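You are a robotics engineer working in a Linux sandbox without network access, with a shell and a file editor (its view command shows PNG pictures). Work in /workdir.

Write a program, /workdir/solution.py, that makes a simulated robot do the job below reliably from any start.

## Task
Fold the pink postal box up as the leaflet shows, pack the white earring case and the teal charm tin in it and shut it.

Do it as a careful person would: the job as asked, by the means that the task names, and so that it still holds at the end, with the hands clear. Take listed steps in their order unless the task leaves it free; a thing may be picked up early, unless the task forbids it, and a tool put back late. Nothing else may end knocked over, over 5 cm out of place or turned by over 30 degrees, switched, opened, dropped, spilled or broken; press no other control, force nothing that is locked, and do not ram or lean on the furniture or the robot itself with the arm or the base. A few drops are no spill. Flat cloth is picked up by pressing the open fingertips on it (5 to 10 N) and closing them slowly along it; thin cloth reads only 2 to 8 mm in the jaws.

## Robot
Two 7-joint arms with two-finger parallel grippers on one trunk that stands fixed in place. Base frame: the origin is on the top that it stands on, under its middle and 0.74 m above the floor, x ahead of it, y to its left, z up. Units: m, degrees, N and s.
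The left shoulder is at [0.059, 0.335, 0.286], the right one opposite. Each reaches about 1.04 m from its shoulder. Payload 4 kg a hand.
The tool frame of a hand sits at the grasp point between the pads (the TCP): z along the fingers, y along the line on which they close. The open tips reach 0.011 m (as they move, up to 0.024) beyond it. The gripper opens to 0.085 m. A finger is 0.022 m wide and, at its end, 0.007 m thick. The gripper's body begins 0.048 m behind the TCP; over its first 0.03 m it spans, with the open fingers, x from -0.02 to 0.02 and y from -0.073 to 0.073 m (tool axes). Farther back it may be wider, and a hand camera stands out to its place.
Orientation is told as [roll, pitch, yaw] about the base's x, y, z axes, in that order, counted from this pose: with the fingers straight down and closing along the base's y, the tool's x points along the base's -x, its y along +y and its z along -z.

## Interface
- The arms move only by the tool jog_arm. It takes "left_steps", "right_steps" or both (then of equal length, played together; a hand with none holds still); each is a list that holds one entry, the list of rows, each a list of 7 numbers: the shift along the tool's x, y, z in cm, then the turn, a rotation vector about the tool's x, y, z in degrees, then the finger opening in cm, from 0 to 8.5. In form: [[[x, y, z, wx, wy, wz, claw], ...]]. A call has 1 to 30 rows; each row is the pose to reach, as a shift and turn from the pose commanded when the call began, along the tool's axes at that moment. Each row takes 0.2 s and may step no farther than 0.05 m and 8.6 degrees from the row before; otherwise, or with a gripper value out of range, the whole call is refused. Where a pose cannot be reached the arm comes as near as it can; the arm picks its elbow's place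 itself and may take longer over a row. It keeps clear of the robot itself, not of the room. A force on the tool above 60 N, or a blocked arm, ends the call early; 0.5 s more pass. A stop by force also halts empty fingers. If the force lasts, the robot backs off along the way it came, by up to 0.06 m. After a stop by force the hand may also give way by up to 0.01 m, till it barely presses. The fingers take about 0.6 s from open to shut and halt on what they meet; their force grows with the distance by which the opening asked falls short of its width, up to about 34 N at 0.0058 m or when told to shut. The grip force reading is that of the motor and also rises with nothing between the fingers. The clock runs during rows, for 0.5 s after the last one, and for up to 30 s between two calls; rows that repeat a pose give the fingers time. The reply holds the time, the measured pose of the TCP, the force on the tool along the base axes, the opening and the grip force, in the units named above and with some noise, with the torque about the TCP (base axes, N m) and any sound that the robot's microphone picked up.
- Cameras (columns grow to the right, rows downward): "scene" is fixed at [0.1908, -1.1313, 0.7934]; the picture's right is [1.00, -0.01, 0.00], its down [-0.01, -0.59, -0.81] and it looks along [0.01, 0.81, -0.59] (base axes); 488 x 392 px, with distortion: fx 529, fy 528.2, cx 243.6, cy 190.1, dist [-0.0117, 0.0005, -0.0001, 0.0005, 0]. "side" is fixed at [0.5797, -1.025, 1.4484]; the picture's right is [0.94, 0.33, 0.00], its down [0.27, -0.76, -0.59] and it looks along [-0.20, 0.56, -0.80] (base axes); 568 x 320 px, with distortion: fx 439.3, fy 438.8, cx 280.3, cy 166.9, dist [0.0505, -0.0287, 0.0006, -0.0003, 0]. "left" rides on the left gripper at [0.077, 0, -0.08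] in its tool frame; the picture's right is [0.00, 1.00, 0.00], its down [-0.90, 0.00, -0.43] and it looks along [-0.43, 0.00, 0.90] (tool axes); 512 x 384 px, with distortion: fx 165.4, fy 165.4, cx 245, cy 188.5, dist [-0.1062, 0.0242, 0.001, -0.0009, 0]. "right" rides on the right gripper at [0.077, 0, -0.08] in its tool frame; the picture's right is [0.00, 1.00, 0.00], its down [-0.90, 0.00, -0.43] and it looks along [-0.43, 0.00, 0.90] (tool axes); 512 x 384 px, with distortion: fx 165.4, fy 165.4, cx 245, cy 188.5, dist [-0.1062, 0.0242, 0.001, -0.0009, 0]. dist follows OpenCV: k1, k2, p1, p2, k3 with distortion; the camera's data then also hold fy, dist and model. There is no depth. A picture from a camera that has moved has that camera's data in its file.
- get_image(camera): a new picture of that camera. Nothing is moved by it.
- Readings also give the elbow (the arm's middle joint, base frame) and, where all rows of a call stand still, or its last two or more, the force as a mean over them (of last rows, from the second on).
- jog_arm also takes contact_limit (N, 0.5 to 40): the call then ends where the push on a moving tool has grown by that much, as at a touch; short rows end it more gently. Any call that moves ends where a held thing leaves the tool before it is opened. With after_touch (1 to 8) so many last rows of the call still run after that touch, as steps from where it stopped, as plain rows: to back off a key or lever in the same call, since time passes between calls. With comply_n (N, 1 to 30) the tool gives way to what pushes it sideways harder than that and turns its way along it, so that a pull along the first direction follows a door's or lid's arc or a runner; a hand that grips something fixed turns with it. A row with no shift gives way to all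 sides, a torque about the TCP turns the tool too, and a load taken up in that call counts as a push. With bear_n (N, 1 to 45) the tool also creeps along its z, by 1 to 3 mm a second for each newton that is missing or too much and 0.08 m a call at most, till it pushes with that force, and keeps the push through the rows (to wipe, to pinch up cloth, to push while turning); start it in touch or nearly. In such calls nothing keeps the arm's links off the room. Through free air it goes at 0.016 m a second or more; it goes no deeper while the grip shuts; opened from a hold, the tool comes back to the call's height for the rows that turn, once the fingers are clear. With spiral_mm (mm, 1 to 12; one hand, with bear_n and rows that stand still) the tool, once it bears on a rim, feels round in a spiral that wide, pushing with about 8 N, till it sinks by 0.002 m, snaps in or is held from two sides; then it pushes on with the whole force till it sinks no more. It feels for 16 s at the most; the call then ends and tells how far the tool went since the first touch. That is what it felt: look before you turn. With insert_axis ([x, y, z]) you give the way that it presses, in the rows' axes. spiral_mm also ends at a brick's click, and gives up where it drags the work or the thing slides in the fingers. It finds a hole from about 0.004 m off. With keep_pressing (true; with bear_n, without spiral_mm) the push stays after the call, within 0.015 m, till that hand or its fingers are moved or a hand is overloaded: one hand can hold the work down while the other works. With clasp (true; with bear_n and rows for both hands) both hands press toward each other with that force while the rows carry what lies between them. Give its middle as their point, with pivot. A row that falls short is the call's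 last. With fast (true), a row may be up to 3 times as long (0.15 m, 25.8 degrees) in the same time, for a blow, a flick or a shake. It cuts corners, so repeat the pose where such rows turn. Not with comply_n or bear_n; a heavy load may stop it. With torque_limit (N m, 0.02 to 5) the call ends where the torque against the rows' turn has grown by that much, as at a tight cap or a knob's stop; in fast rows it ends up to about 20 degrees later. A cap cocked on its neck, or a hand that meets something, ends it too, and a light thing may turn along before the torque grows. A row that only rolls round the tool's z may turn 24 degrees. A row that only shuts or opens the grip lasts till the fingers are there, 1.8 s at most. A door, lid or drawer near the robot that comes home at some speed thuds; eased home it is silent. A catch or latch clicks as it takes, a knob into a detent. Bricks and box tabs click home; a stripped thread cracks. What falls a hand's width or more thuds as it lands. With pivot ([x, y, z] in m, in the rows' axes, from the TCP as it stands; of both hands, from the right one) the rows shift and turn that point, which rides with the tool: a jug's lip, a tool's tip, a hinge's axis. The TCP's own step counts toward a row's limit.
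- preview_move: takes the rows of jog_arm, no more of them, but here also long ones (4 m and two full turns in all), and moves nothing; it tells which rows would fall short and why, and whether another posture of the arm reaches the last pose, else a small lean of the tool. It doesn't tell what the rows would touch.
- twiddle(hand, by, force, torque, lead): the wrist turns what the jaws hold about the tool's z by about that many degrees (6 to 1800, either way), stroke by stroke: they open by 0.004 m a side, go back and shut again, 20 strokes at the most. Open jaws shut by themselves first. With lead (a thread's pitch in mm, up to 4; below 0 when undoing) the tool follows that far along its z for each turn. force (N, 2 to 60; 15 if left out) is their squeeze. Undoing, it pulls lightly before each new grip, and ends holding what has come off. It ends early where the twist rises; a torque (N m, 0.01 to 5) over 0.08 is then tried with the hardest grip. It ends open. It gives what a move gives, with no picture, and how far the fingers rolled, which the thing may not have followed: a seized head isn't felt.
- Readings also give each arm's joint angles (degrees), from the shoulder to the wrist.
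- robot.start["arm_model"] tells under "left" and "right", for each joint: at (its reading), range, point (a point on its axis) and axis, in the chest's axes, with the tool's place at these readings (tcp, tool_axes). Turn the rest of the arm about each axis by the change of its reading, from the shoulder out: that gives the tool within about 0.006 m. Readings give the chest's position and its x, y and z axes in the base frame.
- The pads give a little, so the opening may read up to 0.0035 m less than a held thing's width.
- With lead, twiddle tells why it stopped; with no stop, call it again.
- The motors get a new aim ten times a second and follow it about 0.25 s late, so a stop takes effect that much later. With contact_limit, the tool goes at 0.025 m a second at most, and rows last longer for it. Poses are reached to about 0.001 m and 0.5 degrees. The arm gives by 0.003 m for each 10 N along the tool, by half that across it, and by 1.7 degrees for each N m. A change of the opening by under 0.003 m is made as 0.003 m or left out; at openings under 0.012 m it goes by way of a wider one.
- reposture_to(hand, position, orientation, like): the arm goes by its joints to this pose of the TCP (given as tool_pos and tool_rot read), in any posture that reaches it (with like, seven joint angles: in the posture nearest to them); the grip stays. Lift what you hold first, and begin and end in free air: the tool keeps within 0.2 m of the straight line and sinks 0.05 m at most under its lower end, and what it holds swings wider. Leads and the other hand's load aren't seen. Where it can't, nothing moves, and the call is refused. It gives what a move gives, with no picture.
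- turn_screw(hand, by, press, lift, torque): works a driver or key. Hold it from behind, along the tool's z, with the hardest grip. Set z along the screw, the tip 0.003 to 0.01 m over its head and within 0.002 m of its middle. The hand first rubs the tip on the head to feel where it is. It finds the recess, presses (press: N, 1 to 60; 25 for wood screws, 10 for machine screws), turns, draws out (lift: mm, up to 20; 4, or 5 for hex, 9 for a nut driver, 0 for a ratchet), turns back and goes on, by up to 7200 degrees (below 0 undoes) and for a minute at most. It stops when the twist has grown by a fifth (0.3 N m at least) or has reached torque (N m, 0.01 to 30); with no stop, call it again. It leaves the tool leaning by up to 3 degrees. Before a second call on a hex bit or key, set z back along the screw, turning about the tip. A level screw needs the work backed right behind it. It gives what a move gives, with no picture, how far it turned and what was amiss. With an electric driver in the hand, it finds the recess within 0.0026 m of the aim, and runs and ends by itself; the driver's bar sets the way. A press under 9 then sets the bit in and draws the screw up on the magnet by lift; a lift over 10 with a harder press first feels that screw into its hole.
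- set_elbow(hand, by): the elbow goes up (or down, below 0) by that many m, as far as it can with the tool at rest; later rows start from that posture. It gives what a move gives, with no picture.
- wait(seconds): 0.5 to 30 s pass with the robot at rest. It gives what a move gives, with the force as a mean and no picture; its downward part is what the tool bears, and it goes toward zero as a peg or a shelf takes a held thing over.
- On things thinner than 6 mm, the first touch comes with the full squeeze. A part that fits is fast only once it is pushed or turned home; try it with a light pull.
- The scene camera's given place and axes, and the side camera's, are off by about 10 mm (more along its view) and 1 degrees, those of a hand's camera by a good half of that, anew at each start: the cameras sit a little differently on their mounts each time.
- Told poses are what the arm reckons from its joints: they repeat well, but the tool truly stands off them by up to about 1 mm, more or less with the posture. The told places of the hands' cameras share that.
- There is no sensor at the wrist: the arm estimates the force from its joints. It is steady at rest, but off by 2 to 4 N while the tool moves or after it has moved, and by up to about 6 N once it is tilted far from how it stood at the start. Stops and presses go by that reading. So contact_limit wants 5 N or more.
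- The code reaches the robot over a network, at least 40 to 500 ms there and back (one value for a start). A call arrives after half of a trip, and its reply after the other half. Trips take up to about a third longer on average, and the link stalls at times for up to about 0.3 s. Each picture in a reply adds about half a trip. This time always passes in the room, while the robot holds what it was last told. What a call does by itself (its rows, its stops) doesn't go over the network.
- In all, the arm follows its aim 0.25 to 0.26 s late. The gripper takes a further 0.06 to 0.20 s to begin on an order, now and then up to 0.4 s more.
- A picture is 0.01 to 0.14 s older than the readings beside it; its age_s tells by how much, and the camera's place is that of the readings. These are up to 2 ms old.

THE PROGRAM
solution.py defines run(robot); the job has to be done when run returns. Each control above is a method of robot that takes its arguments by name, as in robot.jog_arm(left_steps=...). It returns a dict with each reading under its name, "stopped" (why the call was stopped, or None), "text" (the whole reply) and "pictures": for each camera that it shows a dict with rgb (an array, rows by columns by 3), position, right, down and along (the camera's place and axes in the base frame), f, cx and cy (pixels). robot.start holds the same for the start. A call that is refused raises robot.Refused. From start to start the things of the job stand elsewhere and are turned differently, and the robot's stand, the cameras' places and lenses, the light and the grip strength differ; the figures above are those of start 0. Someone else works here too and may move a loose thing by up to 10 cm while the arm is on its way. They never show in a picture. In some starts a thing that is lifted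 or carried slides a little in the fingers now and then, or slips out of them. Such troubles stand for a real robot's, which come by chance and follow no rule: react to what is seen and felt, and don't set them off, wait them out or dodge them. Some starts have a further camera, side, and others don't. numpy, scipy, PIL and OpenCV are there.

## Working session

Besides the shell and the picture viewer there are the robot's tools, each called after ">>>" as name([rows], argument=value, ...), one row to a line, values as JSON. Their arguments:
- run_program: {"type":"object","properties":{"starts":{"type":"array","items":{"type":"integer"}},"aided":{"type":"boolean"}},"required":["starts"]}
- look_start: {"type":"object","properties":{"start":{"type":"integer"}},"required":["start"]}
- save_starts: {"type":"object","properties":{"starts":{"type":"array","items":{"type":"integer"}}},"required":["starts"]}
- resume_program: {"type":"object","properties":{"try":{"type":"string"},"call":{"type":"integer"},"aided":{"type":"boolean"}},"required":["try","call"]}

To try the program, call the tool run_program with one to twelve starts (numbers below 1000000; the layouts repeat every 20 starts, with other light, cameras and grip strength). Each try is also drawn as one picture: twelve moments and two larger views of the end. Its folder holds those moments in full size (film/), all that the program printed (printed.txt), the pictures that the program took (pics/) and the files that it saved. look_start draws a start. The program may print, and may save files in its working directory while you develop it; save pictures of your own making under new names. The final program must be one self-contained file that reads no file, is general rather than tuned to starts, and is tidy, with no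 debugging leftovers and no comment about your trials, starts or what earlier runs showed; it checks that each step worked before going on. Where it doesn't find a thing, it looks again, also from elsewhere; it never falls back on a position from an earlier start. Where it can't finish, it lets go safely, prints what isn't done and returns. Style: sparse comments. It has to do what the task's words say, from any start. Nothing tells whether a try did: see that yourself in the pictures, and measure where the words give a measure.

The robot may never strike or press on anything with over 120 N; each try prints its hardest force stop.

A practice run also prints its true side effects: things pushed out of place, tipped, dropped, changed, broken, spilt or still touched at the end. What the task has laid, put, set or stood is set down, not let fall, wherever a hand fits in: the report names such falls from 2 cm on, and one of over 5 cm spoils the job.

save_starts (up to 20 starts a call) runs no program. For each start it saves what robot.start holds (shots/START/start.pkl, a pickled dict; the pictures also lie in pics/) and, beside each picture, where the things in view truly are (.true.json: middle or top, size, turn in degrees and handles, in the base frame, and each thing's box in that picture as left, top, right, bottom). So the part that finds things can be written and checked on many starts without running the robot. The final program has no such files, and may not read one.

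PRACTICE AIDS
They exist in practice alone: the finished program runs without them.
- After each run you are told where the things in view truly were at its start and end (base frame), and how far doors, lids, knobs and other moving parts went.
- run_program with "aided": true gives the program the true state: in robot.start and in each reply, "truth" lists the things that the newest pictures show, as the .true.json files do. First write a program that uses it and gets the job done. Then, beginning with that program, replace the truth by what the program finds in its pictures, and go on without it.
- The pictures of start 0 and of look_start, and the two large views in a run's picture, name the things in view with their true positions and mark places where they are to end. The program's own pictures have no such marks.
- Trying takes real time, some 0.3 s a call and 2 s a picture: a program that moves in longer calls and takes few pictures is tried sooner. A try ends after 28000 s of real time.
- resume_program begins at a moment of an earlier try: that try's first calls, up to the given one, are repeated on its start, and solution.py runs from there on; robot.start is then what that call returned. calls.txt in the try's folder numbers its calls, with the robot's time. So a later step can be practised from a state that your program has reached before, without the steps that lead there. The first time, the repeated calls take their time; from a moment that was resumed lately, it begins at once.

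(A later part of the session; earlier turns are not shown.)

View /workdir/runs/081_start519/film.png

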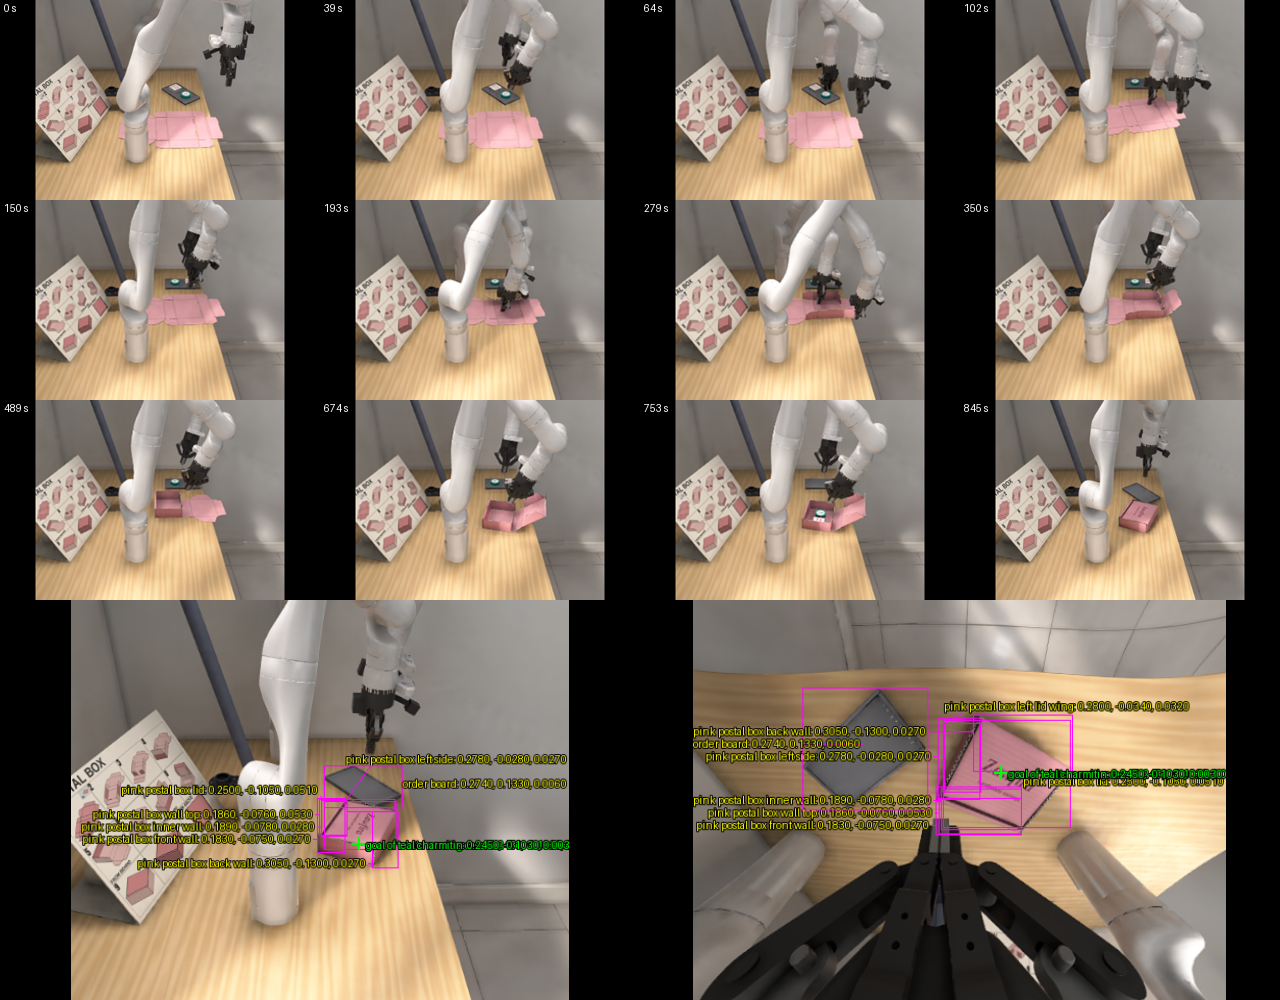

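```bash
cd /workdir && python3 -m py_compile solution.py && cmp solution.py runs/081_start519/solution.py && cmp solution.py runs/080_start500/solution.py && echo identical; grep -nE "open\(|truth|imwrite|\.save\(|pickle|dbg|debug" solution.py; grep -nE "^(import|from) " solution.py; for d in runs/080_* runs/081_*; do echo "$d: $(tr '\n' '|' < $d/printed.txt | cut -c1-170)"; done
```

```text
identical
2:import re
3:from collections import namedtuple
4:from contextlib import suppress
5:from functools import partial
7:import cv2
8:import numpy as np
9:from scipy.spatial.transform import Rotation
runs/080_start500: The box is folded, packed and shut.|
runs/080_start503: The box is folded, packed and shut.|
runs/080_start505: The box is folded, packed and shut.|
runs/080_start506: The box is folded, packed and shut.|
runs/080_start511: The box is folded, packed and shut.|
runs/080_start512: Interrupted: the charm tin is not between the fingers|The box is folded, packed and shut.|
runs/080_start514: The box is folded, packed and shut.|
runs/080_start515: The box is folded, packed and shut.|
runs/080_start516: The box is folded, packed and shut.|
runs/080_start518: The box is folded, packed and shut.|
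runs/081_start501: The box is folded, packed and shut.|
runs/081_start502: Interrupted: stopped in row 2 (left hand): the held thing left the tool; the commanded pose is now the measured one|The box is folded, packed and shut.|
runs/081_start504: The box is folded, packed and shut.|
runs/081_start507: The box is folded, packed and shut.|
runs/081_start508: The box is folded, packed and shut.|
runs/081_start509: The box is folded, packed and shut.|
runs/081_start510: The box is folded, packed and shut.|
runs/081_start513: The box is folded, packed and shut.|
runs/081_start517: The box is folded, packed and shut.|
runs/081_start519: Interrupted: stopped in row 7 (left hand): the held thing left the tool; the commanded pose is now the measured one|The box is folded, packed and shut.|
```

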